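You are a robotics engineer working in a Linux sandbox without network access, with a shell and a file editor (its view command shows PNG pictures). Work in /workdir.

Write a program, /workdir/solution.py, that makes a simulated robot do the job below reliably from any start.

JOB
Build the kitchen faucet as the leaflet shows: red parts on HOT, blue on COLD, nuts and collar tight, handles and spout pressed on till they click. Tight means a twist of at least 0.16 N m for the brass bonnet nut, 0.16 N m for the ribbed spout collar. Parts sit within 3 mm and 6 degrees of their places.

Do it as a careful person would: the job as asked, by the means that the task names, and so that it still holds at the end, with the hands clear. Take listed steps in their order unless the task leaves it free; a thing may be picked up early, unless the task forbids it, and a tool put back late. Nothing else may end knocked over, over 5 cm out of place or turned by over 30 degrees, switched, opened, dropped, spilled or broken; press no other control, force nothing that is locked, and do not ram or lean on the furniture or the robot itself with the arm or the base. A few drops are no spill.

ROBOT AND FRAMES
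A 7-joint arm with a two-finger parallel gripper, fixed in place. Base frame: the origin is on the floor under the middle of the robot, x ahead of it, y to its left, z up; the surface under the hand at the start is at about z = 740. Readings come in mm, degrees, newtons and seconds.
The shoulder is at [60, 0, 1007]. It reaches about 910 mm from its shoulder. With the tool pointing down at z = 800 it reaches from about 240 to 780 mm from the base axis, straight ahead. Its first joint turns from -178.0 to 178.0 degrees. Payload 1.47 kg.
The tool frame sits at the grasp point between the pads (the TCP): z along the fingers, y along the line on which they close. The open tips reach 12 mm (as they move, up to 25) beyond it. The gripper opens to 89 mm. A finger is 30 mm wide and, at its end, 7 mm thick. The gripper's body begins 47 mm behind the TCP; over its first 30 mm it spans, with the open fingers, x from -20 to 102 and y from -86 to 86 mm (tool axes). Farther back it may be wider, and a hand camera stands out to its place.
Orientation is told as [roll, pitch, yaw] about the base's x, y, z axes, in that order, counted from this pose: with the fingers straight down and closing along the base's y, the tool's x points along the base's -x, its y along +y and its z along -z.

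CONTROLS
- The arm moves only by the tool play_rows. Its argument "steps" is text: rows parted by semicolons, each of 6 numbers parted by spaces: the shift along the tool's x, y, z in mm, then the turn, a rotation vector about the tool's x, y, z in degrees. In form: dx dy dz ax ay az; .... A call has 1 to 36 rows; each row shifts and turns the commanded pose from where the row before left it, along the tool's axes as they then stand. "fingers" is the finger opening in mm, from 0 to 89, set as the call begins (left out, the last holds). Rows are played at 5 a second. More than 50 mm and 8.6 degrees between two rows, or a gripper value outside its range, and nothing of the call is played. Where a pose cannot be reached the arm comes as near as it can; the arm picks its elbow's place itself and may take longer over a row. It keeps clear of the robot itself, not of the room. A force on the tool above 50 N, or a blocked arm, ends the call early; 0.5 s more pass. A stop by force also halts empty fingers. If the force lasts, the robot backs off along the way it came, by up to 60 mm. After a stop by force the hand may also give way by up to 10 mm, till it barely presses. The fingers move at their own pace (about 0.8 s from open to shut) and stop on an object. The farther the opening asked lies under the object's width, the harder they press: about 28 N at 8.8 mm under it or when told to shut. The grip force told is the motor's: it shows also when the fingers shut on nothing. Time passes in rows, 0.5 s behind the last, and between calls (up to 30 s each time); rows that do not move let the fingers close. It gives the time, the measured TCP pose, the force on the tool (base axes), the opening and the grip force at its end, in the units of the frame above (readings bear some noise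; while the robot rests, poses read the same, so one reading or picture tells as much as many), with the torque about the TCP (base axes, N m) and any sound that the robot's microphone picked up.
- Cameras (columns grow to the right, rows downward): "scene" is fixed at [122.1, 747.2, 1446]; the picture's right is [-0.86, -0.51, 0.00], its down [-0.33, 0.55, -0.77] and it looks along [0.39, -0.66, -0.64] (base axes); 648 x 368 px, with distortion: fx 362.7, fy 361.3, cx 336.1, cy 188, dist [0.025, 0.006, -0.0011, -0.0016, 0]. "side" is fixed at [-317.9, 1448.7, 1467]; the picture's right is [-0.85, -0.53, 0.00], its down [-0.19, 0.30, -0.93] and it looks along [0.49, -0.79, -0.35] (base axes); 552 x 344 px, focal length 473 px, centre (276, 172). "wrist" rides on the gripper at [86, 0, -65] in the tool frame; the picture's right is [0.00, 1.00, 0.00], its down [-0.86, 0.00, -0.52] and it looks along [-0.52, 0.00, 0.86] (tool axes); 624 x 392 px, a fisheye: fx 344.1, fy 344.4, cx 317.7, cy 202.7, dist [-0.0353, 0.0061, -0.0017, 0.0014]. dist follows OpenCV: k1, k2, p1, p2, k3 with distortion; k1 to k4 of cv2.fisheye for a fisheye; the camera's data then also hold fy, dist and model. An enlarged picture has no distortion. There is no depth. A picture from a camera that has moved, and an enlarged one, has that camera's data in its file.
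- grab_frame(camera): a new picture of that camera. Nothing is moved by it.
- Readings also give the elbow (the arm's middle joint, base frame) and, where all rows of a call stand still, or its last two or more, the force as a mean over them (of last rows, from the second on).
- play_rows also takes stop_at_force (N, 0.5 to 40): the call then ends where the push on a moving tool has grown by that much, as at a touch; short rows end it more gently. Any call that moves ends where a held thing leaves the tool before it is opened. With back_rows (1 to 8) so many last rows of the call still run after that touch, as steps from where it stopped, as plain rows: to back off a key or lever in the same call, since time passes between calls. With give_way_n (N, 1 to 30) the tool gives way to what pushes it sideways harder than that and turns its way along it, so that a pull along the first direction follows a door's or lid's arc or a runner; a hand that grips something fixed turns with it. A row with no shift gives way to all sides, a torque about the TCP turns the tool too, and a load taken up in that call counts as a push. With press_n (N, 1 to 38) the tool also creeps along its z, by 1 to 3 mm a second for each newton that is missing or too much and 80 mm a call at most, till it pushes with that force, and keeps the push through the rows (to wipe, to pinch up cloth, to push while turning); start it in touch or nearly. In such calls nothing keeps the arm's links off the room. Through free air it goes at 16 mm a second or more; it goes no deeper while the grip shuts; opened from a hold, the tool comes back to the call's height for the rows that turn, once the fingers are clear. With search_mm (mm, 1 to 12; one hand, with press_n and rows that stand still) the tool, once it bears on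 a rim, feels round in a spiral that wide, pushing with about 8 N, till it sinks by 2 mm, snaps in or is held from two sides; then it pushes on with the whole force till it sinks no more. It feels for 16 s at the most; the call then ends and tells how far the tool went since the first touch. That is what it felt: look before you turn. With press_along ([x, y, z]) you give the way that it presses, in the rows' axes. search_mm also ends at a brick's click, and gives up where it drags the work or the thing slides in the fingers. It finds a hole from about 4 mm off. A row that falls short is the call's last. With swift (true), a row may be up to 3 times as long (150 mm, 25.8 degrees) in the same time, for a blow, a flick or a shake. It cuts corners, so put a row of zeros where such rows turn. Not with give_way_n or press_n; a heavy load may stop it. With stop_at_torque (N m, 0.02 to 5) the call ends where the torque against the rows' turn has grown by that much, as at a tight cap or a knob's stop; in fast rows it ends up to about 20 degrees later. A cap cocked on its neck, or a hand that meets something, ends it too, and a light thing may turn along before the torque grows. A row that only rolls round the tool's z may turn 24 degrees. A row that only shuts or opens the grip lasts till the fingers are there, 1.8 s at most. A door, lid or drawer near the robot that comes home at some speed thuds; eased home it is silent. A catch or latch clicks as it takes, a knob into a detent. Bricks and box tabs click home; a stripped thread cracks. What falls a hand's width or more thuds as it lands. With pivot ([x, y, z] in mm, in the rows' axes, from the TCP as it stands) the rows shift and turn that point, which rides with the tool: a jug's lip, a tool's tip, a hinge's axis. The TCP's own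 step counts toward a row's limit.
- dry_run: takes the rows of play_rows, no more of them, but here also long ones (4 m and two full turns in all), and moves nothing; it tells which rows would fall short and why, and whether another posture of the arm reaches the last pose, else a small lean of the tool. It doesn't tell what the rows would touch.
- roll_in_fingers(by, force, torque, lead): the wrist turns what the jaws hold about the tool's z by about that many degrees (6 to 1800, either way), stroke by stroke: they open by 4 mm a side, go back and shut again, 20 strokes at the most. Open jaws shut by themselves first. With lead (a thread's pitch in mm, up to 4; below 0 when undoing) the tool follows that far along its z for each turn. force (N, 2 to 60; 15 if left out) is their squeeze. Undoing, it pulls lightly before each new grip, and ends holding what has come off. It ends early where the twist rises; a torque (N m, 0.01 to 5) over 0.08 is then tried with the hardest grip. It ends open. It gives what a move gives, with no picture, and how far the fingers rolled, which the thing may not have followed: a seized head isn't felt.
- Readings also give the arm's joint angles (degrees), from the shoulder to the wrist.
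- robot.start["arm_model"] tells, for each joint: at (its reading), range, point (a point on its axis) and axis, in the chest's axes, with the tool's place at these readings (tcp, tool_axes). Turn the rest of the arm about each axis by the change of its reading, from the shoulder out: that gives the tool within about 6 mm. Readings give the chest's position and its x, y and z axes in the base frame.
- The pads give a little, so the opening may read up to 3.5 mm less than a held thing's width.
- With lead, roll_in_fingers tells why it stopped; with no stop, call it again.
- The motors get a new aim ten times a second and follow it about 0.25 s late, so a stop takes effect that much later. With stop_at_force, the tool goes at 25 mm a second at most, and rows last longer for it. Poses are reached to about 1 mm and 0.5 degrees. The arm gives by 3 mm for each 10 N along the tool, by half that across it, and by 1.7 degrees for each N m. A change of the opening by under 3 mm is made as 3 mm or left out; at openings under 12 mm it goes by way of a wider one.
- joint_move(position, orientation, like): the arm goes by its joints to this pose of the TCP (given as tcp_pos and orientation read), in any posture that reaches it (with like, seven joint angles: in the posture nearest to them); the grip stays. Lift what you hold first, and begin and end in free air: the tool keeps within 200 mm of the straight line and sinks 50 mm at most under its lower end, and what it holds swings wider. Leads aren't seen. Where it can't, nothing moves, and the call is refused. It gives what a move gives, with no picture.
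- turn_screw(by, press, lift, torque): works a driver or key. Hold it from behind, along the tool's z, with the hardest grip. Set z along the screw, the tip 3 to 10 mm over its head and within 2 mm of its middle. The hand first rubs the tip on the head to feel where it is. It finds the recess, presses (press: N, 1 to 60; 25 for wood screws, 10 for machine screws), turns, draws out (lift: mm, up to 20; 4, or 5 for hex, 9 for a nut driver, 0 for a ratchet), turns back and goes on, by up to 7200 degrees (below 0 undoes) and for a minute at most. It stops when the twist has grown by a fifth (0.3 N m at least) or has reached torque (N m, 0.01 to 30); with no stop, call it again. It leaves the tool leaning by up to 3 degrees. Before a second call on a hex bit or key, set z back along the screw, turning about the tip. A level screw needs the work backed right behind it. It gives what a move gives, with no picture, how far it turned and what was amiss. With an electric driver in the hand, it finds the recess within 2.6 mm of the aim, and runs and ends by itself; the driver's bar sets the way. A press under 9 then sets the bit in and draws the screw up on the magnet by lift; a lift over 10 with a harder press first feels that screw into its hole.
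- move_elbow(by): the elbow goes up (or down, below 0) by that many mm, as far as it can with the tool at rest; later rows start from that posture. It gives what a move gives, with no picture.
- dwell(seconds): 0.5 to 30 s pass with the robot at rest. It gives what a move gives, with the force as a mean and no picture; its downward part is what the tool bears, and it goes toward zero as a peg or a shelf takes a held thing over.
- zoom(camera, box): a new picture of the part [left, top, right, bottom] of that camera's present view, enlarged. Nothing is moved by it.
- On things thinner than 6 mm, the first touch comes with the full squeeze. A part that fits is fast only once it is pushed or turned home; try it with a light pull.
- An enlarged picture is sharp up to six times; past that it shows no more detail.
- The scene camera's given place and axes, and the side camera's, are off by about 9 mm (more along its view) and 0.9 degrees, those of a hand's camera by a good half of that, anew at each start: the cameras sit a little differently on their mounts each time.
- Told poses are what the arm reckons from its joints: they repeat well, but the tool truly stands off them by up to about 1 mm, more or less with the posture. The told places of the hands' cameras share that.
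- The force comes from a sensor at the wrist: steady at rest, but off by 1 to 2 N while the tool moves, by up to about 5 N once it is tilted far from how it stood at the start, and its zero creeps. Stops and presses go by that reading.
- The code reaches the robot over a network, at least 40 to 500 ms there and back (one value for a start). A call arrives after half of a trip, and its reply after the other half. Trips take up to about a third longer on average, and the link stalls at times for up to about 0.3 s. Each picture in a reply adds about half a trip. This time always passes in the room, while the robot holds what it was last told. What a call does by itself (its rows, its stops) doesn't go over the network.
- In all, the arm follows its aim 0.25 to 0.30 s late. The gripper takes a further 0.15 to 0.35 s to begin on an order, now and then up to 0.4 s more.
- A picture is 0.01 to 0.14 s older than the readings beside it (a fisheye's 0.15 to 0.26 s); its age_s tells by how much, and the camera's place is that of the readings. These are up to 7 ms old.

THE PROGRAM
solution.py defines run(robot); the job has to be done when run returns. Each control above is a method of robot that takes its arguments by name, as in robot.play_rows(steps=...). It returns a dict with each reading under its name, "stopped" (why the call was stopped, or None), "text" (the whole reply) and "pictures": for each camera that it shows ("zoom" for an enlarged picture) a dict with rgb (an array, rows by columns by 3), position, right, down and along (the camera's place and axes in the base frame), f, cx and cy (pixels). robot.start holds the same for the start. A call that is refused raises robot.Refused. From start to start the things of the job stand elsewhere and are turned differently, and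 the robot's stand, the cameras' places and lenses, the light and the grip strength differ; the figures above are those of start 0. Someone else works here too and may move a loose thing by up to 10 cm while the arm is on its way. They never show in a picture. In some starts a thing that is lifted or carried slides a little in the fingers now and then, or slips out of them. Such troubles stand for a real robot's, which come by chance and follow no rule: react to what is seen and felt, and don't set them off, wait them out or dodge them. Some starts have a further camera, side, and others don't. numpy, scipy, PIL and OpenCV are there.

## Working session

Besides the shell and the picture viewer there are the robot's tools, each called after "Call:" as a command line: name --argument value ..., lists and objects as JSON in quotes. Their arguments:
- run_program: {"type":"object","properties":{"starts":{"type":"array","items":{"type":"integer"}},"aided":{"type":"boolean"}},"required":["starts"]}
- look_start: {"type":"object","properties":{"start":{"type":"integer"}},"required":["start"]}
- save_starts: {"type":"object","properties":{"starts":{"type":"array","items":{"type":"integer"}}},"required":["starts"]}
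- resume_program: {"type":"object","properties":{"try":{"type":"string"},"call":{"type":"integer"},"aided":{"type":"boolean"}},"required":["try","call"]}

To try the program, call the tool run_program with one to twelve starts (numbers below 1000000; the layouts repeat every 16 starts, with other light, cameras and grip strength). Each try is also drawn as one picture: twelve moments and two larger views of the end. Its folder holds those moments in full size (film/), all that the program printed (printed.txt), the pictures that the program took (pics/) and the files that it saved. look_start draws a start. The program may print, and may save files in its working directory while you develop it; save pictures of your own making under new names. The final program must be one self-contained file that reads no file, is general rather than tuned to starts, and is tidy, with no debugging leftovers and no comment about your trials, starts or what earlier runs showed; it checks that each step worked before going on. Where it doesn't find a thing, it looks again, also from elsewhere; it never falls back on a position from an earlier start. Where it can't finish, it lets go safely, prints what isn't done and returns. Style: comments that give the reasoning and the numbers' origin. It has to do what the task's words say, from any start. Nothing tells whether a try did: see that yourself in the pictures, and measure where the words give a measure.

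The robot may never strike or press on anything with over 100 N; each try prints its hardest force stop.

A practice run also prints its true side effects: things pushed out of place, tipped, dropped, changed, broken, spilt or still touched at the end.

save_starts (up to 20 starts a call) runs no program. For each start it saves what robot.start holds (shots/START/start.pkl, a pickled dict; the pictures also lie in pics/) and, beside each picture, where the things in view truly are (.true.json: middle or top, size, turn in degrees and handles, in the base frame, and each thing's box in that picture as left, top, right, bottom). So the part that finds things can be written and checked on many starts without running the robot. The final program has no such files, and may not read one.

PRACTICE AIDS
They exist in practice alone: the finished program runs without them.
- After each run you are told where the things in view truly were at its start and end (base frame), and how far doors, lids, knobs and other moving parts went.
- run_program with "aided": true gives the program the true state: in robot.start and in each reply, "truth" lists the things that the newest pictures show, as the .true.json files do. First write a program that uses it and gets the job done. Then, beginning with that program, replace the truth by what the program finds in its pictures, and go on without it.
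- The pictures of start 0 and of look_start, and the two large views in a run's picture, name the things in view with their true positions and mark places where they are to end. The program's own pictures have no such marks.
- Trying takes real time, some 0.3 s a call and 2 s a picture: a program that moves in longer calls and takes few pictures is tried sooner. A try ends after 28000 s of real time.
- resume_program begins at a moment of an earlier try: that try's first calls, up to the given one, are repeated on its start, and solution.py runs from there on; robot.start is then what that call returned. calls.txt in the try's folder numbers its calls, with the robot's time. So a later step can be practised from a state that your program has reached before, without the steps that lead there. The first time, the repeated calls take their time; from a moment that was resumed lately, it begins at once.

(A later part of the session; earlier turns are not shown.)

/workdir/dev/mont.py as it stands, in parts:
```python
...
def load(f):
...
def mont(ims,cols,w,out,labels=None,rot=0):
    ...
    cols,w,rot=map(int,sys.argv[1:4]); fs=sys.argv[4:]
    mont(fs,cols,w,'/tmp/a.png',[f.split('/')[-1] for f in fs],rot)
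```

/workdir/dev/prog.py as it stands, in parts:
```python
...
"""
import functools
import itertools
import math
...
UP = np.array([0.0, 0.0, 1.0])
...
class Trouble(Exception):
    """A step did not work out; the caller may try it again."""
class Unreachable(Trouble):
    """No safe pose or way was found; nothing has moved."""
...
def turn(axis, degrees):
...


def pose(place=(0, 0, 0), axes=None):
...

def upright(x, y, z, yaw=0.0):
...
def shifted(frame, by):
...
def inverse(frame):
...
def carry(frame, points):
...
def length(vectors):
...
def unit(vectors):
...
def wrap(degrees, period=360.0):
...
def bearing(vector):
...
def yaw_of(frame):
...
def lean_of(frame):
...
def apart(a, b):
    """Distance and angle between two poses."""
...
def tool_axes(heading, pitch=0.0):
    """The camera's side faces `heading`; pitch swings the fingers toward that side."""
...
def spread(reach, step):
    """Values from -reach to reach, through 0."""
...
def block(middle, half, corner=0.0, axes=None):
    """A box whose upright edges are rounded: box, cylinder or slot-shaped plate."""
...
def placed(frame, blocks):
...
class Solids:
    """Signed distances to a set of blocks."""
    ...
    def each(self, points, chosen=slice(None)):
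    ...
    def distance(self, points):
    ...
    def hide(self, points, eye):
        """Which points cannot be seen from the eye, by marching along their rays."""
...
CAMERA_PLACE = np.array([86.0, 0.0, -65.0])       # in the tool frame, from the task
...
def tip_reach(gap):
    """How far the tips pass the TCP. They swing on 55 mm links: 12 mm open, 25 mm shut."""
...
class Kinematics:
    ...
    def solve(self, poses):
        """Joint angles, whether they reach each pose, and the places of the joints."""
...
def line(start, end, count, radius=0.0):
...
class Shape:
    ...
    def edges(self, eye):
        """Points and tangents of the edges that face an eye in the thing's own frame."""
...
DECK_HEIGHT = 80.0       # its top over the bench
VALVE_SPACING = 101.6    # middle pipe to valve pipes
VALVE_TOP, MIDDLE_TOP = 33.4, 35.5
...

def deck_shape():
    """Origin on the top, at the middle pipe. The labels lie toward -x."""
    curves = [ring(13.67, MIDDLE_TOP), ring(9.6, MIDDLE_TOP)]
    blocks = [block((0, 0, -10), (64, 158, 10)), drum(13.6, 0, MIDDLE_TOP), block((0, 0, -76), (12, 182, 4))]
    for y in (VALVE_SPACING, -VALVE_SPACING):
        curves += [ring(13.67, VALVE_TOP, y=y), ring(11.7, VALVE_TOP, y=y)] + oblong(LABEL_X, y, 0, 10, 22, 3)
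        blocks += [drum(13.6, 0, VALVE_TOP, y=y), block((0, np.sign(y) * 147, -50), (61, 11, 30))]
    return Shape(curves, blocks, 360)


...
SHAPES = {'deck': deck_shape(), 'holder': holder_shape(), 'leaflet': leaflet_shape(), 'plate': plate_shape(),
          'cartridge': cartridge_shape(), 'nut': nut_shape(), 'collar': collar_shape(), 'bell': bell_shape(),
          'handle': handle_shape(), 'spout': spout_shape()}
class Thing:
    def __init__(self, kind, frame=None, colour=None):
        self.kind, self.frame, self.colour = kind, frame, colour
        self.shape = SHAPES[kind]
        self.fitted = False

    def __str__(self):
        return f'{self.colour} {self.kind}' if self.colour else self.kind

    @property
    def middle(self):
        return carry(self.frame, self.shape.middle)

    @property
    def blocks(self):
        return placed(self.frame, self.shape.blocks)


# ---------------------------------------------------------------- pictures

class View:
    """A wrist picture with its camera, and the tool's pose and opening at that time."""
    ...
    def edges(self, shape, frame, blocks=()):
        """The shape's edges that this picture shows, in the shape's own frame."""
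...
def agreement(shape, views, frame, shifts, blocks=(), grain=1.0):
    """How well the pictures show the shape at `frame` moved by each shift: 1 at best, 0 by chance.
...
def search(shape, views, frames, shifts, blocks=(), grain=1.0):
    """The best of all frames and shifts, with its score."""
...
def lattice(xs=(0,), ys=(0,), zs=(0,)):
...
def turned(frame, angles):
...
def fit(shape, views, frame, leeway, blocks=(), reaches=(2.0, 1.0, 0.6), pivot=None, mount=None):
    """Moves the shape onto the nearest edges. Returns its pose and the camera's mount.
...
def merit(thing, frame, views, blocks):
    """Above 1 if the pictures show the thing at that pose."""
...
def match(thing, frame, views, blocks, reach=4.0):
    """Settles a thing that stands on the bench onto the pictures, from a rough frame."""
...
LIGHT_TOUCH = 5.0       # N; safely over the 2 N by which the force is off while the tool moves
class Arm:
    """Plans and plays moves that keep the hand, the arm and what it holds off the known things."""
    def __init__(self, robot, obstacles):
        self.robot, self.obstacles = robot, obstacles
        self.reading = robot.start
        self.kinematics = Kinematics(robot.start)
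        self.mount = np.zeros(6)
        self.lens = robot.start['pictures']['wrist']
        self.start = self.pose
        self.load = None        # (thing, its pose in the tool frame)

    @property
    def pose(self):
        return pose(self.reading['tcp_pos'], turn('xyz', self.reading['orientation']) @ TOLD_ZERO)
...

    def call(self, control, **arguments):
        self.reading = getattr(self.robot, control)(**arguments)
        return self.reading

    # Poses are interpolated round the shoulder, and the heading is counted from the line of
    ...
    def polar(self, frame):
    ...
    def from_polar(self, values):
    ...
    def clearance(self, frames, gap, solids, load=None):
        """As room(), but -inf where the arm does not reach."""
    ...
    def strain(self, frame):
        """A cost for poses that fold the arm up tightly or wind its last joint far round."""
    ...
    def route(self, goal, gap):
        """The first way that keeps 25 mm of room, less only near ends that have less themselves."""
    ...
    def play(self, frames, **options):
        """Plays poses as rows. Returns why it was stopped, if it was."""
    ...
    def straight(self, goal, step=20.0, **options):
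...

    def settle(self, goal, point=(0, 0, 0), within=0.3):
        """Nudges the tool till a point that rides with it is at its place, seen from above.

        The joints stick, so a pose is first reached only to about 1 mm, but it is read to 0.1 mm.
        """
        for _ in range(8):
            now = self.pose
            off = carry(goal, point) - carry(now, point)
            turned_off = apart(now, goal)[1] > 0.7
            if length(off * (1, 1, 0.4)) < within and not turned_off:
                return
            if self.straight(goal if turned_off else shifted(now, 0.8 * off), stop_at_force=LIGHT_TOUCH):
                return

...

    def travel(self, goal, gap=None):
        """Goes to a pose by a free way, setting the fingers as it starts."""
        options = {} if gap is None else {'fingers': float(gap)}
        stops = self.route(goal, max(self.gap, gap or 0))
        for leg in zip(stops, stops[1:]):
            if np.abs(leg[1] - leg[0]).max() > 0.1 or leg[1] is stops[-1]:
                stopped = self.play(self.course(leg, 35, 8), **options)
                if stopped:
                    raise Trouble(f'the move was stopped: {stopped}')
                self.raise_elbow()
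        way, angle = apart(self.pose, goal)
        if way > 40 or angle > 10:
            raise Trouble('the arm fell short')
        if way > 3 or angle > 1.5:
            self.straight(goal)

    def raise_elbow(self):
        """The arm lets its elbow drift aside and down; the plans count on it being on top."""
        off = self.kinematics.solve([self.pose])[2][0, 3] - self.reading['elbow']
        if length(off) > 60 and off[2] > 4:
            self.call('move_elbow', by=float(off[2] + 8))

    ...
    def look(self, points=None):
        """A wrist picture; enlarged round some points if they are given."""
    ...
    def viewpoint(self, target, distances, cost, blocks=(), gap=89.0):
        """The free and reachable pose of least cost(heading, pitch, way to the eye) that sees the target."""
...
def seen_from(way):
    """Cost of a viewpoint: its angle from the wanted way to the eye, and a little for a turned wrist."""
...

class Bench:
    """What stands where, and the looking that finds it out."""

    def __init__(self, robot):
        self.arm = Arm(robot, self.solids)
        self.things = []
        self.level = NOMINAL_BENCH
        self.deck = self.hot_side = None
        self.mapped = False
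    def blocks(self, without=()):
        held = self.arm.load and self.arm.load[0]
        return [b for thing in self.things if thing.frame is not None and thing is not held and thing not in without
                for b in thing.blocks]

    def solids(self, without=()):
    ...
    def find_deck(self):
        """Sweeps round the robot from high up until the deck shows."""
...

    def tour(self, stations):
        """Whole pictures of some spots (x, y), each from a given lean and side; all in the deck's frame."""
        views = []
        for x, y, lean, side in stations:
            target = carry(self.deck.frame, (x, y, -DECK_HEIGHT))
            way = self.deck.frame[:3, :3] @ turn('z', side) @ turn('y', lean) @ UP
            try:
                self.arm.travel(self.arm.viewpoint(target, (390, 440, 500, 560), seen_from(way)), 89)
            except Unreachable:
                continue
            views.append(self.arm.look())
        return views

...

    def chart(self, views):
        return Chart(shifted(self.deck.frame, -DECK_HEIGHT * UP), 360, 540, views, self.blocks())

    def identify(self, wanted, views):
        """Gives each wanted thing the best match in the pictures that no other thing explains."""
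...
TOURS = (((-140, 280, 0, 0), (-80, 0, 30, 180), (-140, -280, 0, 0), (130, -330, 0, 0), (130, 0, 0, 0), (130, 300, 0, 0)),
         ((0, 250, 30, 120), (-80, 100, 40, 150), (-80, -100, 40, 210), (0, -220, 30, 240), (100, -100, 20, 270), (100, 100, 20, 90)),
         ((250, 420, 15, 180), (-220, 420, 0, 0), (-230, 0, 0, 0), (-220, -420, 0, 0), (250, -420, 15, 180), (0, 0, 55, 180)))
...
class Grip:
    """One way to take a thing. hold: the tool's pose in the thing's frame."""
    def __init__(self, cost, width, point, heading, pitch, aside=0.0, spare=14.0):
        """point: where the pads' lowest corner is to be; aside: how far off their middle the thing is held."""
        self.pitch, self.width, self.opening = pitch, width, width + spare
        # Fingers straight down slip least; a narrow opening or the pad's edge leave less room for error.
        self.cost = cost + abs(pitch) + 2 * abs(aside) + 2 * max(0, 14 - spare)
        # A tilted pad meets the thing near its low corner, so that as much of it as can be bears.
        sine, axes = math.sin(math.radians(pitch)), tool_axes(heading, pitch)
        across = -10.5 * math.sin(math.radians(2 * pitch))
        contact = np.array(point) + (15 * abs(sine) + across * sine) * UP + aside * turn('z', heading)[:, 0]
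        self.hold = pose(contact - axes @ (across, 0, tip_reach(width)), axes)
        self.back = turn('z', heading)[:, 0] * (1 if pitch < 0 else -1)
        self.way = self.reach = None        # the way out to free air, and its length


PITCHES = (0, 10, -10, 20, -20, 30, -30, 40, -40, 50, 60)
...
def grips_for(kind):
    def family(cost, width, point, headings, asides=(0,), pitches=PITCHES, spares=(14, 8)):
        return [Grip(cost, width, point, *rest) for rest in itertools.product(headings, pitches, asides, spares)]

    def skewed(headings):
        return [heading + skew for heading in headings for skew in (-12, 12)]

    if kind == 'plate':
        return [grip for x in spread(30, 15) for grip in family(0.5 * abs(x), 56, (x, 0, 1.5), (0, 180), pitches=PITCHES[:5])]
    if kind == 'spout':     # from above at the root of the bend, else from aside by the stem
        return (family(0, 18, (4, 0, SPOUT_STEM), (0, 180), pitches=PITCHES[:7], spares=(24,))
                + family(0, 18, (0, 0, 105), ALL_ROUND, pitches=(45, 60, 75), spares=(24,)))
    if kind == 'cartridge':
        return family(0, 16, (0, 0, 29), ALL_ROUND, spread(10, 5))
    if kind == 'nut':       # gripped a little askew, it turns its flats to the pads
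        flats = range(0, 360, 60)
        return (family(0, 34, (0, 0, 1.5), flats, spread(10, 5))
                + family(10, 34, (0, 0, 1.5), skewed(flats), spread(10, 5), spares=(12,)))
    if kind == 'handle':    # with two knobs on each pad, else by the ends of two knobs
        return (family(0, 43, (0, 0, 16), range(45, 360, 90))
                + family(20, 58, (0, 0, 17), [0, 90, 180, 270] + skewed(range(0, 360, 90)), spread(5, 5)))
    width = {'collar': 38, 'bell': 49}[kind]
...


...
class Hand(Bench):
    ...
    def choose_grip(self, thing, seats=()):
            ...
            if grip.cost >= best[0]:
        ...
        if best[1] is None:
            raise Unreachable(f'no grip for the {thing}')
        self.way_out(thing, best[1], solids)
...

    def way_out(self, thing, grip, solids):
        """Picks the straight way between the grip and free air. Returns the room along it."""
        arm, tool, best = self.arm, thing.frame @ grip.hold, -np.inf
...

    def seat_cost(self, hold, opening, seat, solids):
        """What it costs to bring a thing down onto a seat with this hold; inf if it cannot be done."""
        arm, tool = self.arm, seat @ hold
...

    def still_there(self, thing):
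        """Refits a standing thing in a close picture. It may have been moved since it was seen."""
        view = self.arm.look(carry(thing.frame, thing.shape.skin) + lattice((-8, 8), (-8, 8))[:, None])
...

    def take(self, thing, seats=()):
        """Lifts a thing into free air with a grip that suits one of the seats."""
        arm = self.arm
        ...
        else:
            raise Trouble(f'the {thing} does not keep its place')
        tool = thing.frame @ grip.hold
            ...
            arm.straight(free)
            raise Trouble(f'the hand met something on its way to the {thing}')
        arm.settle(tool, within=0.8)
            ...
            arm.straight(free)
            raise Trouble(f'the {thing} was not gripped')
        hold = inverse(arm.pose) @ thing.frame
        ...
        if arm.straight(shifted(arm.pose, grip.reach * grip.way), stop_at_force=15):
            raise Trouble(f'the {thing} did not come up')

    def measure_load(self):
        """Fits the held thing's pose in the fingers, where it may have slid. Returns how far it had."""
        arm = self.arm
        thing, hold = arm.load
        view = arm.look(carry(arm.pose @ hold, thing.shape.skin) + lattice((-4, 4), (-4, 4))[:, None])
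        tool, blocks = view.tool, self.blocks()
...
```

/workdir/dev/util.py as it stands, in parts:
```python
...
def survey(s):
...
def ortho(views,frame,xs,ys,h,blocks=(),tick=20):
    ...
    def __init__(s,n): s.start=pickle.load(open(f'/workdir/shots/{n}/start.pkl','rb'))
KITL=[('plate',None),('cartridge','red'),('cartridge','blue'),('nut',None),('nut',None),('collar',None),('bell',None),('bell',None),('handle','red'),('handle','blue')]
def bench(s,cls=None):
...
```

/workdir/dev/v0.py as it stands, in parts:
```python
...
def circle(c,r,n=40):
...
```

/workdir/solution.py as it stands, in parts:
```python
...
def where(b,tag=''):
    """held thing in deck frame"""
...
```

View /workdir/runs/024_start1/film.png

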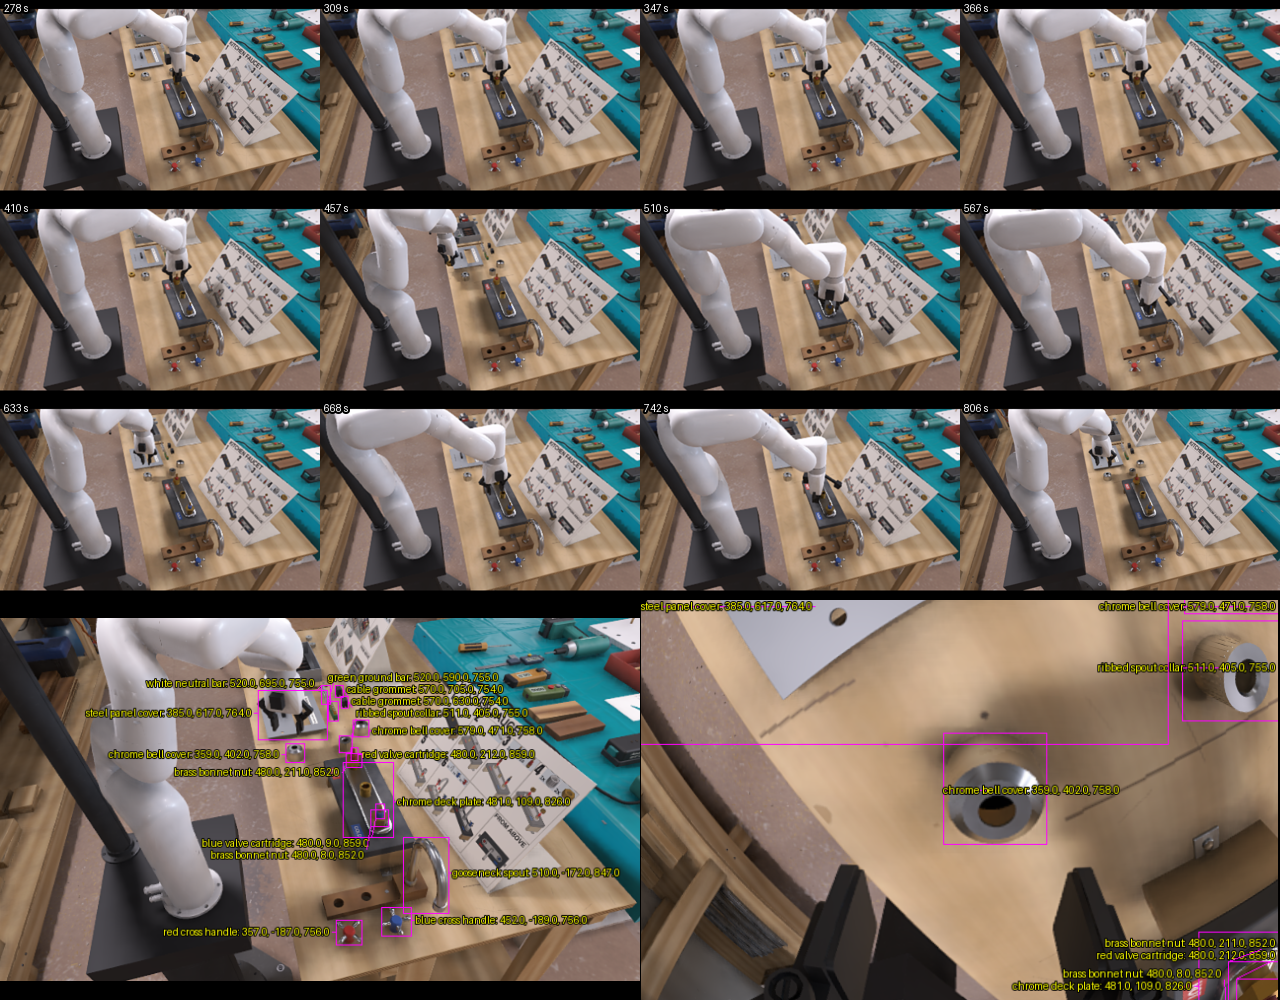

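```bash
cd /workdir
cd dev; python3 - <<'E'
from util import *
S=1.3; im=np.full((int(800*S),int(1300*S),3),255,np.uint8)
P=lambda p:(int((650-p[1])*S),int((450-p[0])*S))
col=dict(plate=(120,120,120),cartridge=(255,0,0),nut=(200,150,0),collar=(0,150,0),bell=(0,0,255),handle=(200,0,200),spout=(0,180,180),deck=(0,0,0),holder=(120,60,0),leaflet=(180,180,180))
for s in range(16):
    b=bench(s); I=inverse(b.deck.frame)
    for t in b.things:
        q=carry(I@t.frame,t.shape.skin); h=cv2.convexHull(np.array([P(p) for p in q])); cv2.polylines(im,[h],True,col[t.kind],1)
    seen={}
    for f in glob.glob(f'/workdir/shots/{s}/pics/*.true.json'):
        for t in json.load(open(f))['things']: seen[t['name'],tuple(t['centre'])]=t
    for t in seen.values():
        if not any(k in t['name'] for k in ('plate','cartridge','nut','collar','bell','handle','spout','faucet')):
            F=upright(*t['centre'],t['yaw']); q=carry(I@F,lattice((-t['size'][0]/2,t['size'][0]/2),(-t['size'][1]/2,t['size'][1]/2)))
            cv2.polylines(im,[cv2.convexHull(np.array([P(p) for p in q]))],True,(255,140,0),1)
    cv2.circle(im,P(carry(I,b.arm.kinematics.shoulder)),3,(0,0,0),-1)
for x in range(-300,451,100): cv2.putText(im,str(x),P((x,645)),0,.5,(0,0,0)); cv2.line(im,P((x,650)),P((x,630)),(0,0,0))
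for y in range(-600,601,100): cv2.putText(im,str(y),P((-335,y)),0,.5,(0,0,0)); cv2.line(im,P((-350,y)),P((-320,y)),(0,0,0))
cv2.imwrite('/tmp/a.png',im[...,::-1])
E
```

```text
(no output)
```

View /tmp/a.png

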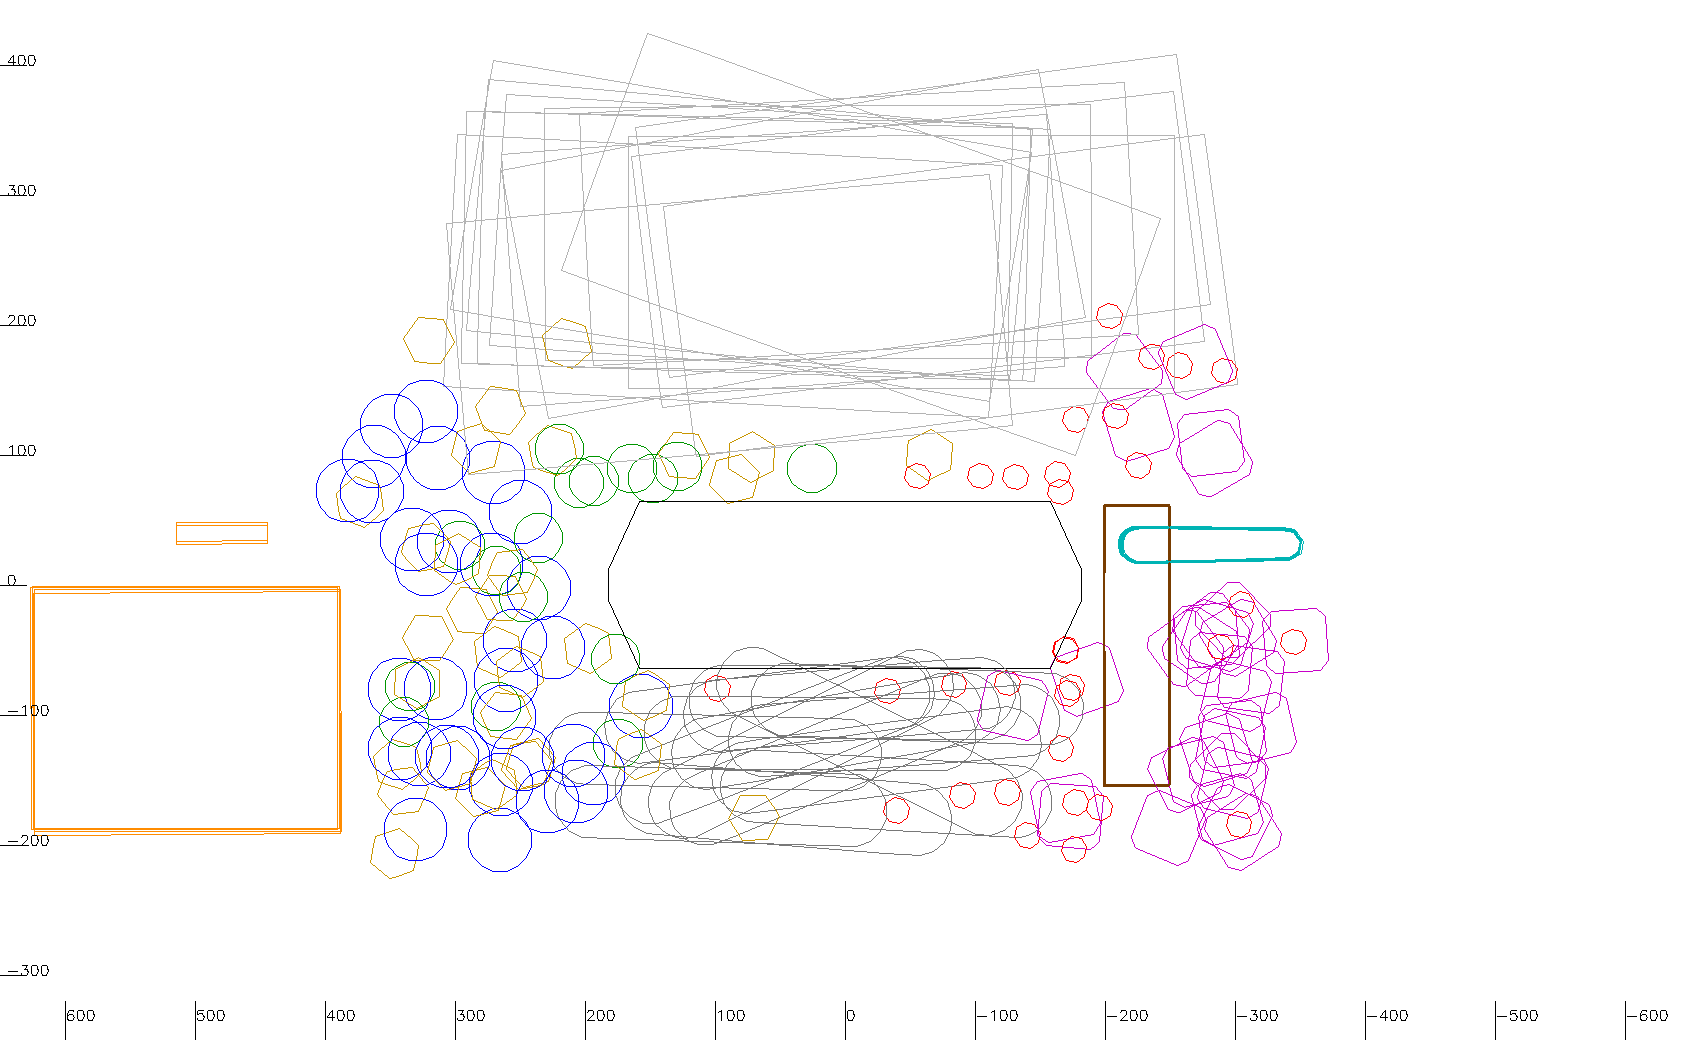

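```bash
cd /workdir/dev; python3 - <<'E'
from util import *
ims=[]
for s in (3,9):
    deck,views,cal=survey(s)
    vs=[v for v in views]
    F=shifted(deck.frame,-80*UP)@upright(0,0,0,-90)
    ims.append(ortho(vs[:6],F,np.arange(-850,650,1.0),np.arange(-330,450,1.0),0,tick=100)[::-1])
mont(ims,1,1300,'/tmp/a.png')
E
python3 - <<'E'
import json,glob
seen={}
for f in glob.glob('/workdir/shots/1/pics/*.true.json'):
    for t in json.load(open(f))['things']:
        if not any(k in t['name'] for k in ('plate','cartridge','nut','collar','bell','handle','spout')): print(t['name'],t['centre'],t['size'],t['yaw'],t['foot_top_z'])
E
```

```text
steel panel cover [385.0, 617.0, 764.0] [236.0, 186.0, 24.0] -90.0 [752.0, 776.0]
green ground bar [520.0, 590.0, 755.0] [70.0, 14.0, 30.0] -90.0 [740.0, 770.0]
steel panel cover [385.0, 617.0, 764.0] [236.0, 186.0, 24.0] -90.0 [752.0, 776.0]
green ground bar [520.0, 590.0, 755.0] [70.0, 14.0, 30.0] -90.0 [740.0, 770.0]
steel panel cover [385.0, 617.0, 764.0] [236.0, 186.0, 24.0] -90.0 [752.0, 776.0]
green ground bar [520.0, 590.0, 755.0] [70.0, 14.0, 30.0] -90.0 [740.0, 770.0]
```

View /tmp/a.png

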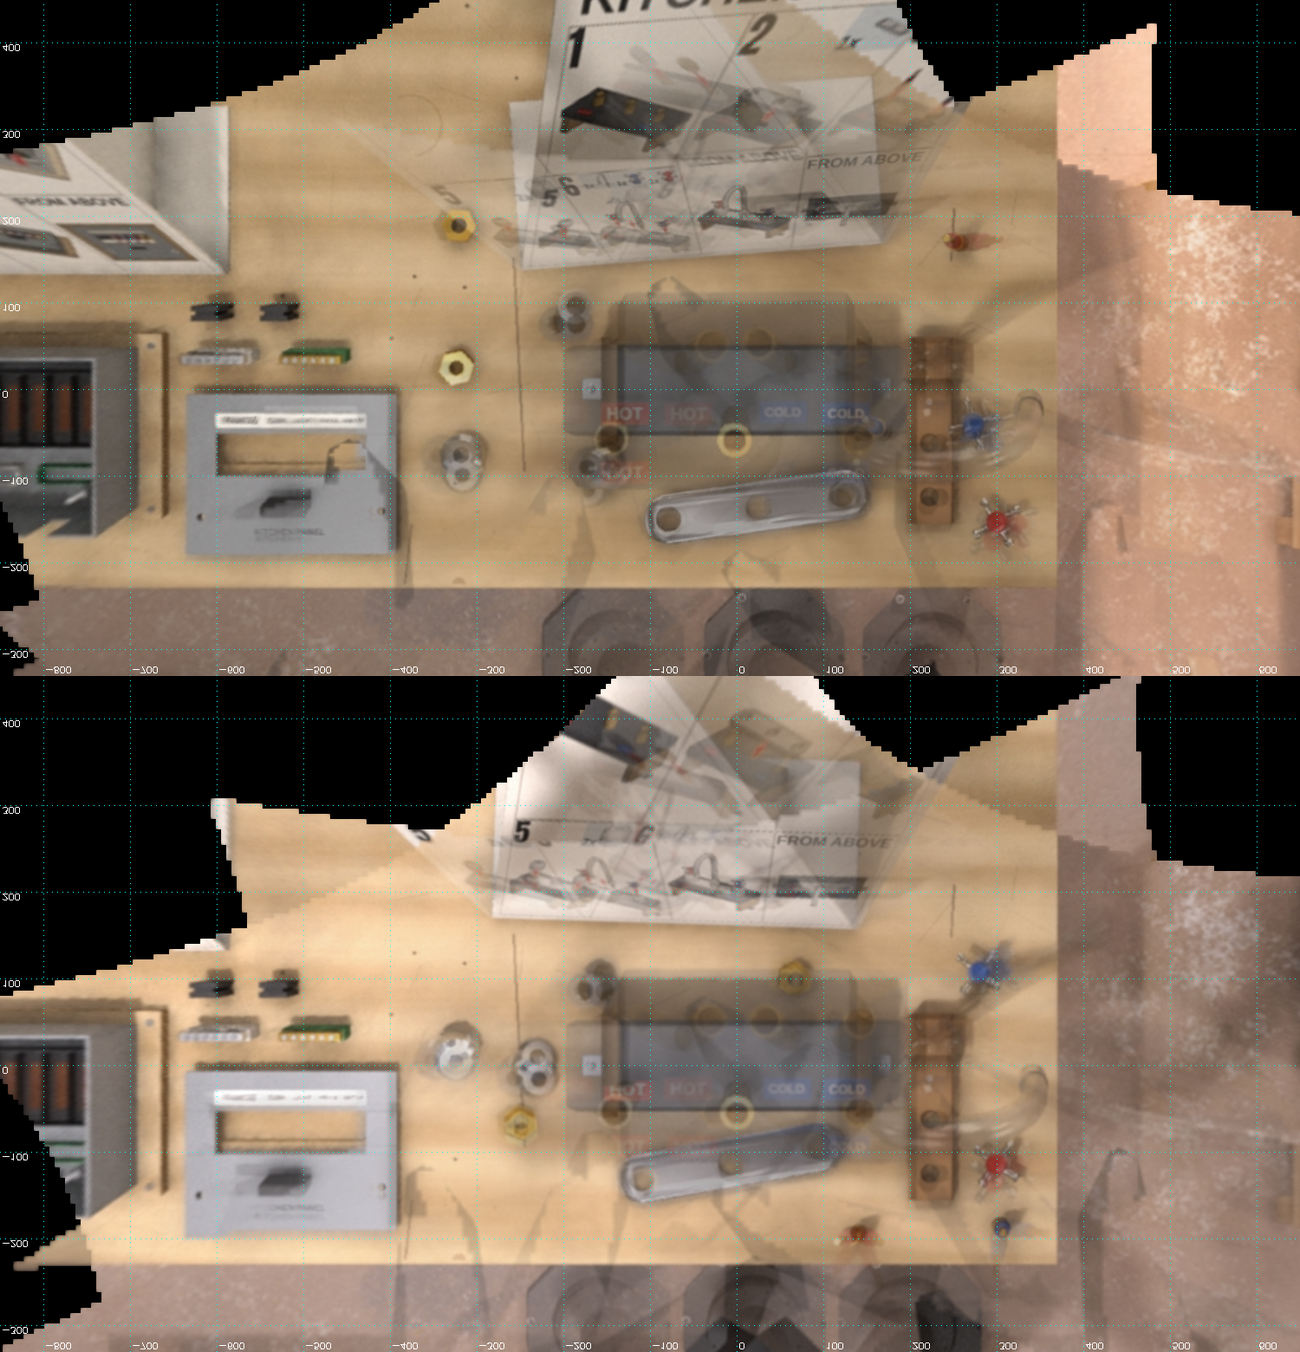

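```bash
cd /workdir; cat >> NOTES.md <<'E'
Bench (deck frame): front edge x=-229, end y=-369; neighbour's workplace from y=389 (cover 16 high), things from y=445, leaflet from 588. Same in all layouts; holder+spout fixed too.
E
python3 - <<'E'
import re
def sub(f,a,b,n=1):
    s=open(f).read(); assert a in s,(f,a); open(f,'w').write(s.replace(a,b,n))
f='dev/src/10_head.py'
sub(f,"import functools\n","import collections\nimport functools\n")
f='dev/src/30_shapes.py'
sub(f,"""

def deck_shape():""","""
# The deck is screwed to the bench. In its frame, as measured in pictures: the bench's front
# edge and its near end, and the next workplace (a flat cover, small parts, then tall things).
BENCH_FRONT, BENCH_END = -229.0, -369.0
NEXT_WORKPLACE = [block((-95, 420, -71), (100, 33, 9)), block((110, 520, -57), (340, 80, 23)),
                  block((110, 880, 60), (340, 300, 140))]


def deck_shape():""")
sub(f,"""        self.fitted = False
""","""        self.last_seen = None       # a point, while the thing is being looked for
        self.post = None            # y of the pipe that it belongs on
        self.mounted = False        # it is on that pipe, though perhaps not home yet
""")
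f='dev/src/50_motion.py'
s=open(f).read()
a=s.index("    def settle("); b=s.index("    def travel(")
s=s[:a]+'''    def settle(self, goal, points=((0, 0, 0),), within=0.3):
        """Nudges the tool till some points that ride with it are at their places, seen from above.

        The joints stick, so a pose is first reached only to about 1 mm, but it is read to 0.1 mm.
        """
        for _ in range(10):
            now = self.pose
            offs = carry(goal, points) - carry(now, points)
            off = offs.mean(0)
            askew = apart(now, goal)[1] > 0.7 or length((offs - off)[:, :2]).max() > within
            if length(off * (1, 1, 0.4)) < within and not askew:
                return
            if self.straight(goal if askew else shifted(now, 0.8 * off), stop_at_force=LIGHT_TOUCH):
                return

    def fingers(self, gap):
        self.asked_gap = float(gap)
        self.call('play_rows', steps='; '.join(['0 0 0 0 0 0'] * 3), fingers=self.asked_gap)

    def push(self, line, force, floor, enough=lambda: False):
        """Pushes straight down, along the plumb line of a pose, with up to `force`; then eases off.

        It ends early with the TCP at the height `floor`, or when enough() says so. Returns the
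        lowest pose. The arm gives by about 0.6 mm for each newton and also drifts outward under
        load, which jams a close fit. So it goes in short steps, each back toward the line and
        away from any side load.
        """
        tare, line = self.force, line.copy()
        self.straight(shifted(line, (floor - line[2, 3]) * UP), step=5, stop_at_force=3)
        start, asked = self.pose, np.zeros(3)
        for _ in range(70):
            now, load = self.pose, self.force - tare
            trace_push(self, line, load)
            if load[2] > force - 1 or now[2, 3] < floor + 0.5 or enough():
                break
            side = load * (1, 1, 0) * (length(load[:2]) > 1)
            line = shifted(line, 0.04 * side)
            step = 0.9 * (line - now)[:3, 3] + 0.25 * side
            step[2] = -np.clip((force - load[2]) / 2, 0.7, 2.5)
            asked += step
            if self.play([shifted(now, step)]):     # after a stop, the aim is where the tool is
                start, asked = self.pose, np.zeros(3)
        lowest = self.pose
        # A seventh of the aim's lead is taken up by the joints' friction.
        self.straight(shifted(lowest, 0.86 * ((lowest - start)[:3, 3] - asked)), step=6)
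        return lowest

'''+s[b:]
s=s.replace('''        self.load = None        # (thing, its pose in the tool frame)
''','''        self.load = None        # (thing, its pose in the tool frame)
        self.asked_gap = self.gap
        self.clicks = 0
''')
s=s.replace('''    def call(self, control, **arguments):
        self.reading = getattr(self.robot, control)(**arguments)
        return self.reading
''','''    @property
    def force(self):
        return np.array(self.reading['ft_force'])

    def call(self, control, **arguments):
        self.reading = getattr(self.robot, control)(**arguments)
        self.clicks += bool(re.search(r'\\bclick', self.reading['text']))
        if self.load and self.gap < self.asked_gap + 2:     # the fingers have shut on nothing
            thing, hold = self.load
            self.load, thing.frame, thing.last_seen = None, None, (self.pose @ hold)[:3, 3]
            raise Trouble(f'the {thing} slipped out of the fingers')
''')
s=s.replace('''        options = {} if gap is None else {'fingers': float(gap)}
        stops = self.route(goal, max(self.gap, gap or 0))
''','''        options = {} if gap is None else {'fingers': float(gap)}
        stops = self.route(goal, max(self.gap, gap or 0))
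''')
s=s.replace('''    def raise_elbow(self):''','''    def withdraw(self, rise):
        """Backs the hand away from what it has let go, upward or along itself, whichever has more room."""
        start, solids = self.pose, self.obstacles()
        ways = [UP, unit(UP - start[:3, 2]), -start[:3, 2]]
        ends = [[shifted(start, share * rise * way) for share in (0.1, 0.2, 0.4, 0.7, 1)] for way in ways]
        rooms = [min(4, self.clearance(frames, self.gap, solids).min()) for frames in ends]
        if self.straight(ends[int(np.argmax(rooms))][-1], stop_at_force=10):
            raise Trouble('the hand is caught')

    def raise_elbow(self):''')
open(f,'w').write(s)

f='dev/src/60_bench.py'
sub(f,'''        return [b for thing in self.things if thing.frame is not None and thing is not held and thing not in without
                for b in thing.blocks]
''','''        blocks = [] if self.deck is None else placed(self.deck.frame, NEXT_WORKPLACE)
        return blocks + [b for thing in self.things for b in thing.blocks if thing is not held and thing not in without]
''')
sub('dev/src/30_shapes.py',"        return placed(self.frame, self.shape.blocks)","        return [] if self.frame is None else placed(self.frame, self.shape.blocks)")
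sub(f,'''    def tour(self, stations):''','''    def calibrate_closely(self):
        """Refits the deck and the mount from just over the pipes.

        From afar, a fifth of a degree in the arm's reckoning already puts them over 1 mm off.
        Seen with the hand turned different ways, a pipe is found relative to the fingers' axis.
        """
        arm, frame, shape, views = self.arm, self.deck.frame, self.deck.shape, []
        for side, heading, pitch, height in ((1, -120, 0, 45), (1, 0, 0, 35), (1, 120, 0, 45), (0, 90, 0, 90), (0, 0, 30, 40),
                                             (0, 0, -25, 50), (-1, 120, 0, 45), (-1, 0, 0, 35), (-1, -120, 0, 45)):
            top = carry(frame, (0, side * VALVE_SPACING, MIDDLE_TOP))
            axes = tool_axes(bearing(top - arm.kinematics.shoulder) + heading, pitch)
            goal = pose(top - height * axes[:, 2], axes)
            if arm.clearance([goal], 89, self.solids())[0] > 6:
                arm.travel(goal, 89)
                views.append(arm.look(carry(frame, lattice((-60, 20), side * VALVE_SPACING + np.array((-25, 25)), (0, 35)))))
        blocks = self.blocks([self.deck])
        better, _ = search(shape, views, [frame], lattice(spread(4, 0.5), spread(4, 0.5), spread(2, 1)), blocks)
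        better, mount = fit(shape, views, better, (3, 3, 1, 0, 0, 1), blocks, (1.5, 0.9, 0.6, 0.4), mount=arm.mount)
        trace('close calibration', len(views), (better - frame)[:3, 3], mount - arm.mount, mount, agreement(shape, views, better, lattice(), blocks, 0.4))
        if len(views) < 4 or agreement(shape, views, better, lattice(), blocks)[0] < 0.3:
            return
        arm.mount, self.level = mount, better[2, 3] - DECK_HEIGHT
        for thing in self.things:       # all was seen from afar, with much the same error
            if thing.frame is not None:
                thing.frame = better @ inverse(frame) @ thing.frame

    def tour(self, stations, distances=(390, 440, 500, 560)):''')
sub(f,"self.arm.viewpoint(target, (390, 440, 500, 560), seen_from(way))","self.arm.viewpoint(target, distances, seen_from(way))")
sub(f,'''    def chart(self, views):''','''    def loose(self):
        """The parts that stand on the bench at known places."""
        held = self.arm.load and self.arm.load[0]
        return [thing for thing in self.things if thing.kind in LOOSE_KINDS and thing.frame is not None
                and not thing.mounted and thing is not held]

    def lose(self, thing):
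        thing.frame, thing.last_seen, thing.mounted = None, thing.middle, False

    def take_stock(self, views, things):
        """Strikes off the map those things whose places the pictures show empty."""
        for thing in things:
            blocks = self.blocks([thing])
            clear = [view for view in views if length(view.eye - thing.middle) < 450 and
                     len(view.edges(thing.shape, thing.frame, blocks)[0]) > 0.6 * len(thing.shape.points)]
            if clear and merit(thing, match(thing, thing.frame, clear, blocks, 3), clear, blocks) < 0.7:
                trace('gone', thing)
                self.lose(thing)

    def seek(self):
        """Looks for the things that were moved or dropped: round where they were last, then all over."""
        views = []
        for stations, distances in self.search_plan():
            views += self.tour(stations, distances)
            self.take_stock(views, self.loose())
            self.identify([thing for thing in self.things if thing.frame is None], views)
            if all(thing.frame is not None for thing in self.things):
                return
        raise Trouble('not found: ' + ', '.join(str(thing) for thing in self.things if thing.frame is None))

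    def search_plan(self):
        places = [carry(inverse(self.deck.frame), thing.last_seen)[:2] for thing in self.things if thing.frame is None]
        for x, y in places:
            yield ((x, y, 0, 0), (x, y, 35, 180)), (300, 350, 400, 460)
            yield ((x, y, 30, 90), (x, y, 30, 270)), (300, 350, 400, 460)
        for stations in TOURS:
            yield stations, (390, 440, 500, 560)

    def chart(self, views):''')
sub(f,'''class Bench:''','''LOOSE_KINDS = ('plate', 'cartridge', 'nut', 'collar', 'bell', 'handle')


class Bench:''')
E
cat > dev/src/80_hand.py <<'E'


# ---------------------------------------------------------------- taking and setting down

SAFE_HEIGHT = 80.0      # over the bench; the tallest loose part is 62 mm high
SQUEEZE = 12.0          # mm under a thing's width; 8.8 already give the full 28 N


class Hand(Bench):
    """Takes things up, sets them down and makes room for that."""

    def __init__(self, robot):
        super().__init__(robot)
        self.opening = 89.0     # to which the fingers open when they let go
        self.reserved = []      # blocks over parts of the bench that are to stay free

    def choose_grip(self, thing, seats=(), without=()):
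        """The cheapest grip that has room where the thing stands and at one of the seats; else None."""
        arm, solids, best = self.arm, self.solids([thing, *without]), (np.inf, None)
        for grip in sorted(grips_for(thing.kind), key=lambda grip: grip.cost):
            if grip.cost >= best[0]:
                break
            tool = thing.frame @ grip.hold
            room = arm.room([tool], grip.opening, solids)[0]
            if room < 1.5:
                continue
            room = min(room, arm.room([tool], grip.width, solids)[0])
            cost = grip.cost + arm.strain(tool) + 0.03 * abs(arm.polar(tool)[3])
            if cost + 6 * max(0, 6 - room) >= best[0] or not arm.kinematics.solve([tool])[1][0]:
                continue
            room = min(room, self.way_out(thing, grip, solids))
            cost += 6 * max(0, 6 - room)
            if room > 1.5 and cost < best[0]:
                eye = carry(shifted(tool, grip.reach * grip.way), CAMERA_PLACE)
                cost += 20 * solids.hide(carry(thing.frame, thing.shape.points), eye).mean()
                cost += min([self.seat_cost(grip.hold, grip.opening, seat, solids) for seat in seats] or [0])
                if cost < best[0]:
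                    best = cost, grip
        trace('grip', thing, round(best[0], 1), best[1] and (best[1].pitch, best[1].width, best[1].opening, best[1].cost))
        return best[1]

    def way_out(self, thing, grip, solids):
        """Picks the straight way between the grip and free air. Returns the room along it."""
        arm, tool, best = self.arm, thing.frame @ grip.hold, -np.inf
        if thing.kind == 'spout':       # it can only leave its hole along its stem
            grip.way, grip.reach = thing.frame[:3, 2], 55.0
            return arm.clearance([tool, shifted(tool, grip.reach * grip.way)], grip.opening, solids).min()
        for lean in np.radians(sorted({0, abs(grip.pitch), 25, 45})):
            way = math.cos(lean) * UP + math.sin(lean) * thing.frame[:3, :3] @ grip.back
            frames = [shifted(tool, share * SAFE_HEIGHT / way[2] * way) for share in np.linspace(0, 1, 9)]
            # The thing may stand in touch with something, but must not be drawn into it.
            gaps = [solids.distance(carry(frame @ inverse(grip.hold), thing.shape.skin)).min() for frame in frames]
            room = min(arm.clearance(frames, grip.opening, solids).min(), min(gaps[1:]) + max(0, 3 - gaps[0]))
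            if room > best + 0.5:
                best, grip.way, grip.reach = room, way, SAFE_HEIGHT / way[2]
            if room > 5:
                break
        return best

    def seat_cost(self, hold, opening, seat, solids):
        """What it costs to bring a thing down onto a seat with this hold; inf if it cannot be done."""
        arm, tool = self.arm, seat @ hold
        room = arm.room([tool], opening, solids)[0]
        if room > 1 and arm.strain(tool) < 15:
            room = min(room, arm.clearance([shifted(tool, z * UP) for z in (0, 30, 75)], opening, solids).min())
            if room > 1:
                return arm.strain(tool) + 0.05 * abs(arm.polar(tool)[3]) + 3 * max(0, 4 - room)
        return np.inf

    def best_seat(self, seats):
        """The seat that suits the thing as it is held now."""
        hold, solids = inverse(self.arm.load[1]), self.solids()
        costs = [self.seat_cost(hold, self.opening, seat, solids) for seat in seats]
        if np.isinf(min(costs)):
            raise Unreachable(f'no room to set the {self.arm.load[0]} down')
        return seats[int(np.argmin(costs))]

    def look_at(self, thing, frame, margin):
        """An enlarged picture of a thing; of a long one only the part near the hand."""
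        points = carry(frame, thing.shape.skin)
        if thing.kind == 'plate':
            points = points[length((points - self.arm.pose[:3, 3])[:, :2]) < 95]
        return self.arm.look(points + lattice((-margin, margin), (-margin, margin))[:, None])

    def still_there(self, thing):
        """Refits a standing thing in a close picture. It may have been moved since it was seen."""
        view, blocks = self.look_at(thing, thing.frame, 8), self.blocks([thing])
        if len(view.edges(thing.shape, thing.frame, blocks)[0]) < 0.3 * len(thing.shape.points):
            trace('hidden', thing)
            return True                 # hidden from here; the grip will tell
        if thing.kind == 'spout':
            frame = fit(thing.shape, [view], thing.frame, (1, 1, 0.5, 1, 1, 3), blocks, (3, 2, 1))[0]
        else:
            frame = match(thing, thing.frame, [view], blocks, 5)
        trace('close', thing, view.number, round(merit(thing, frame, [view], blocks), 2), (inverse(thing.frame) @ frame)[:3, 3], round(apart(thing.frame, frame)[1], 1))
        if merit(thing, frame, [view], blocks) < 0.8:
            return False
        thing.frame = frame
        return True

    def approach(self, thing, choose):
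        """Goes over the thing, and makes sure that it and its neighbours are where the map has them."""
        arm = self.arm
        for _ in range(6):
            grip, expected = choose(), thing.frame
            if grip is None:
                raise Unreachable(f'no grip for the {thing}')
            self.way_out(thing, grip, self.solids([thing]))
            arm.travel(shifted(thing.frame @ grip.hold, grip.reach * grip.way), grip.opening)
            near = [other for other in self.loose() if other is not thing and length(other.middle - thing.middle) < 200]
            if near:
                self.take_stock([arm.look()], near)
            if not self.still_there(thing):
                self.lose(thing)
            if any(other.frame is None for other in self.things):
                self.seek()
            elif np.all(np.array(apart(expected, thing.frame)) < (2, 5)):
                return grip
        raise Trouble(f'the {thing} does not keep its place')

    def reach_in(self, thing, grip):
        """From over the thing down into the grip's pose, stopping at any touch."""
        arm, tool = self.arm, thing.frame @ grip.hold
        free = shifted(tool, grip.reach * grip.way)
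        arm.settle(free, within=1.0)
        if arm.straight(tool, stop_at_force=LIGHT_TOUCH) and apart(arm.pose, tool)[0] > 3:
            arm.straight(free)
            raise Trouble(f'the hand met something on its way to the {thing}')
        arm.settle(tool, within=0.8)

    def take(self, thing, seats=()):
        """Lifts a thing into free air with a grip that suits one of the seats."""
        arm = self.arm
        grip = self.approach(thing, lambda: self.choose_grip(thing, seats))
        self.reach_in(thing, grip)
        arm.fingers(max(0, grip.width - SQUEEZE))
        if not -4.5 < arm.gap - grip.width < 3:
            arm.fingers(grip.opening)
            arm.straight(shifted(arm.pose, grip.reach * grip.way))
            raise Trouble(f'the {thing} was not gripped')
        # The pads have drawn it to their middle, and have turned it square to themselves.
        planned, hold = inverse(grip.hold), inverse(arm.pose) @ thing.frame
        arm.load = thing, pose((hold[0, 3], planned[1, 3], hold[2, 3]), planned[:3, :3] @ turn('z', grip.skew))
        self.opening = grip.opening
        if arm.straight(shifted(arm.pose, grip.reach * grip.way), stop_at_force=15):
            raise Trouble(f'the {thing} did not come up')
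        self.measure_load()

    def measure_load(self):
        """Fits the held thing's pose in the fingers, where it may have slid. Returns how far it had.

        Between flat pads it can only slide along them and swivel about the line on which they close.
        """
        arm = self.arm
        thing, hold = arm.load
        view = self.look_at(thing, arm.pose @ hold, 10)
        tool, blocks, shape = view.tool, self.blocks(), thing.shape
        pads = tool @ pose((0, 0, tip_reach(arm.gap) - 10))
        swivelled = [pads @ pose(axes=turn('y', angle)) @ inverse(pads) @ tool @ hold for angle in spread(30, 3)]
        slides = lattice(spread(6, 1), (0,), np.arange(-6, 20, 1.0)) @ tool[:3, :3].T
        found = []
        for start, bonus in ((tool @ hold, 1.1), (search(shape, [view], swivelled, slides, blocks)[0], 1.0)):
            frame = fit(shape, [view], start, (2, 0.3, 2, 0.5, 2, 1), blocks, (1.5, 0.8, 0.5), pads)[0]
            found.append((bonus * agreement(shape, [view], frame, lattice(), blocks, 0.4)[0], frame))
        frame = max(found, key=lambda item: item[0])[1]
        trace_hold(thing, view, frame, tool @ hold, pads, found, merit(thing, frame, [view], blocks))
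        if merit(thing, frame, [view], blocks) < 0.6:
            return 0.0                  # glare or the like; the touch will tell
        arm.load = thing, inverse(tool) @ frame
        return length(carry(frame, shape.skin) - carry(tool @ hold, shape.skin)).max()

    def hold_at(self, frame):
        """Brings the held thing's foot exactly to a pose near by."""
        arm = self.arm
        thing, hold = arm.load
        ends = lattice((-VALVE_SPACING, VALVE_SPACING) if thing.kind == 'plate' else (0,))
        arm.straight(frame @ inverse(hold), stop_at_force=LIGHT_TOUCH)
        arm.settle(frame @ inverse(hold), carry(hold, ends))

    def bring_over(self, seats, rise):
        """Carries the held thing to `rise` over the best of the seats, and returns that seat."""
        arm = self.arm
        seat = self.best_seat(seats)
        arm.travel(shifted(seat, (rise + 15) * UP) @ inverse(arm.load[1]))
        for _ in range(4):
            if self.measure_load() > 2.5:
                seat = self.best_seat([seat] if len(seats) == 1 else seats)
                arm.travel(shifted(seat, (rise + 15) * UP) @ inverse(arm.load[1]))
            else:
                break
        self.hold_at(shifted(seat, rise * UP))
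        return seat

    def let_go(self, frame, rise=SAFE_HEIGHT):
        """Opens and backs away; the thing is then taken to be at `frame`."""
        arm = self.arm
        arm.load[0].frame, arm.load = frame, None
        arm.fingers(self.opening)
        arm.withdraw(rise)

    def free_spots(self, thing):
        """Places on the bench with much room round them, where the hand gets at a thing from above."""
        bench = shifted(self.deck.frame, -DECK_HEIGHT * UP)
        margin = 35 if thing.kind != 'plate' else 40
        points = carry(bench, lattice(np.arange(BENCH_FRONT + margin, 130, 15), np.arange(BENCH_END + 60, 380, 15)))
        solids = Solids(self.blocks([thing]) + self.reserved)
        # The hand is wider higher up, so tall things count from farther off.
        room = np.min([solids.each(points + z * UP).min(0) - extra for z, extra in ((10, 0), (70, 35), (130, 60))], 0)
        reach = length((points - self.arm.kinematics.shoulder)[:, :2])
        worth = np.minimum(room, 65) - 0.3 * np.maximum(0, np.abs(reach - 470) - 170) - 0.02 * length(points - self.arm.pose[:3, 3])
        spots = []
        for index in np.argsort(-worth):
            if room[index] > 35 and len(spots) < 3 and all(length(points[index] - spot) > 60 for spot in spots):
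                spots.append(points[index])
        yaws = (90, 270) if thing.kind == 'plate' else range(0, 360, 45)
        return [pose(spot, bench[:3, :3] @ turn('z', yaw)) for spot in spots for yaw in yaws]

    def set_down(self):
        """Stands the held thing on a free spot of the bench."""
        arm = self.arm
        seat = self.bring_over(self.free_spots(arm.load[0]), 8)
        arm.push(arm.pose, 3, arm.pose[2, 3] - 16)
        self.let_go(seat)

    def move_aside(self, thing):
        trace('moving aside', thing)
        self.take(thing, self.free_spots(thing))
        self.set_down()

    def make_room(self, thing, seats):
        """Sees to it that the thing can be taken with a grip that suits the seats."""
        for _ in range(4):
            if self.choose_grip(thing, seats):
                return
            if thing.kind == 'plate':
                self.draw_out(thing, seats)
            elif thing.kind != 'spout' and self.choose_grip(thing, self.free_spots(thing)):
                self.move_aside(thing)
            else:
                others = [other for other in self.loose() if other is not thing and self.choose_grip(other)]
                if not others:
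                    break
                self.move_aside(min(others, key=lambda other: length(other.middle - thing.middle)))
        raise Trouble(f'there is no room to take the {thing}')

    # A plate that lies close along the deck leaves no room for the far finger. It is
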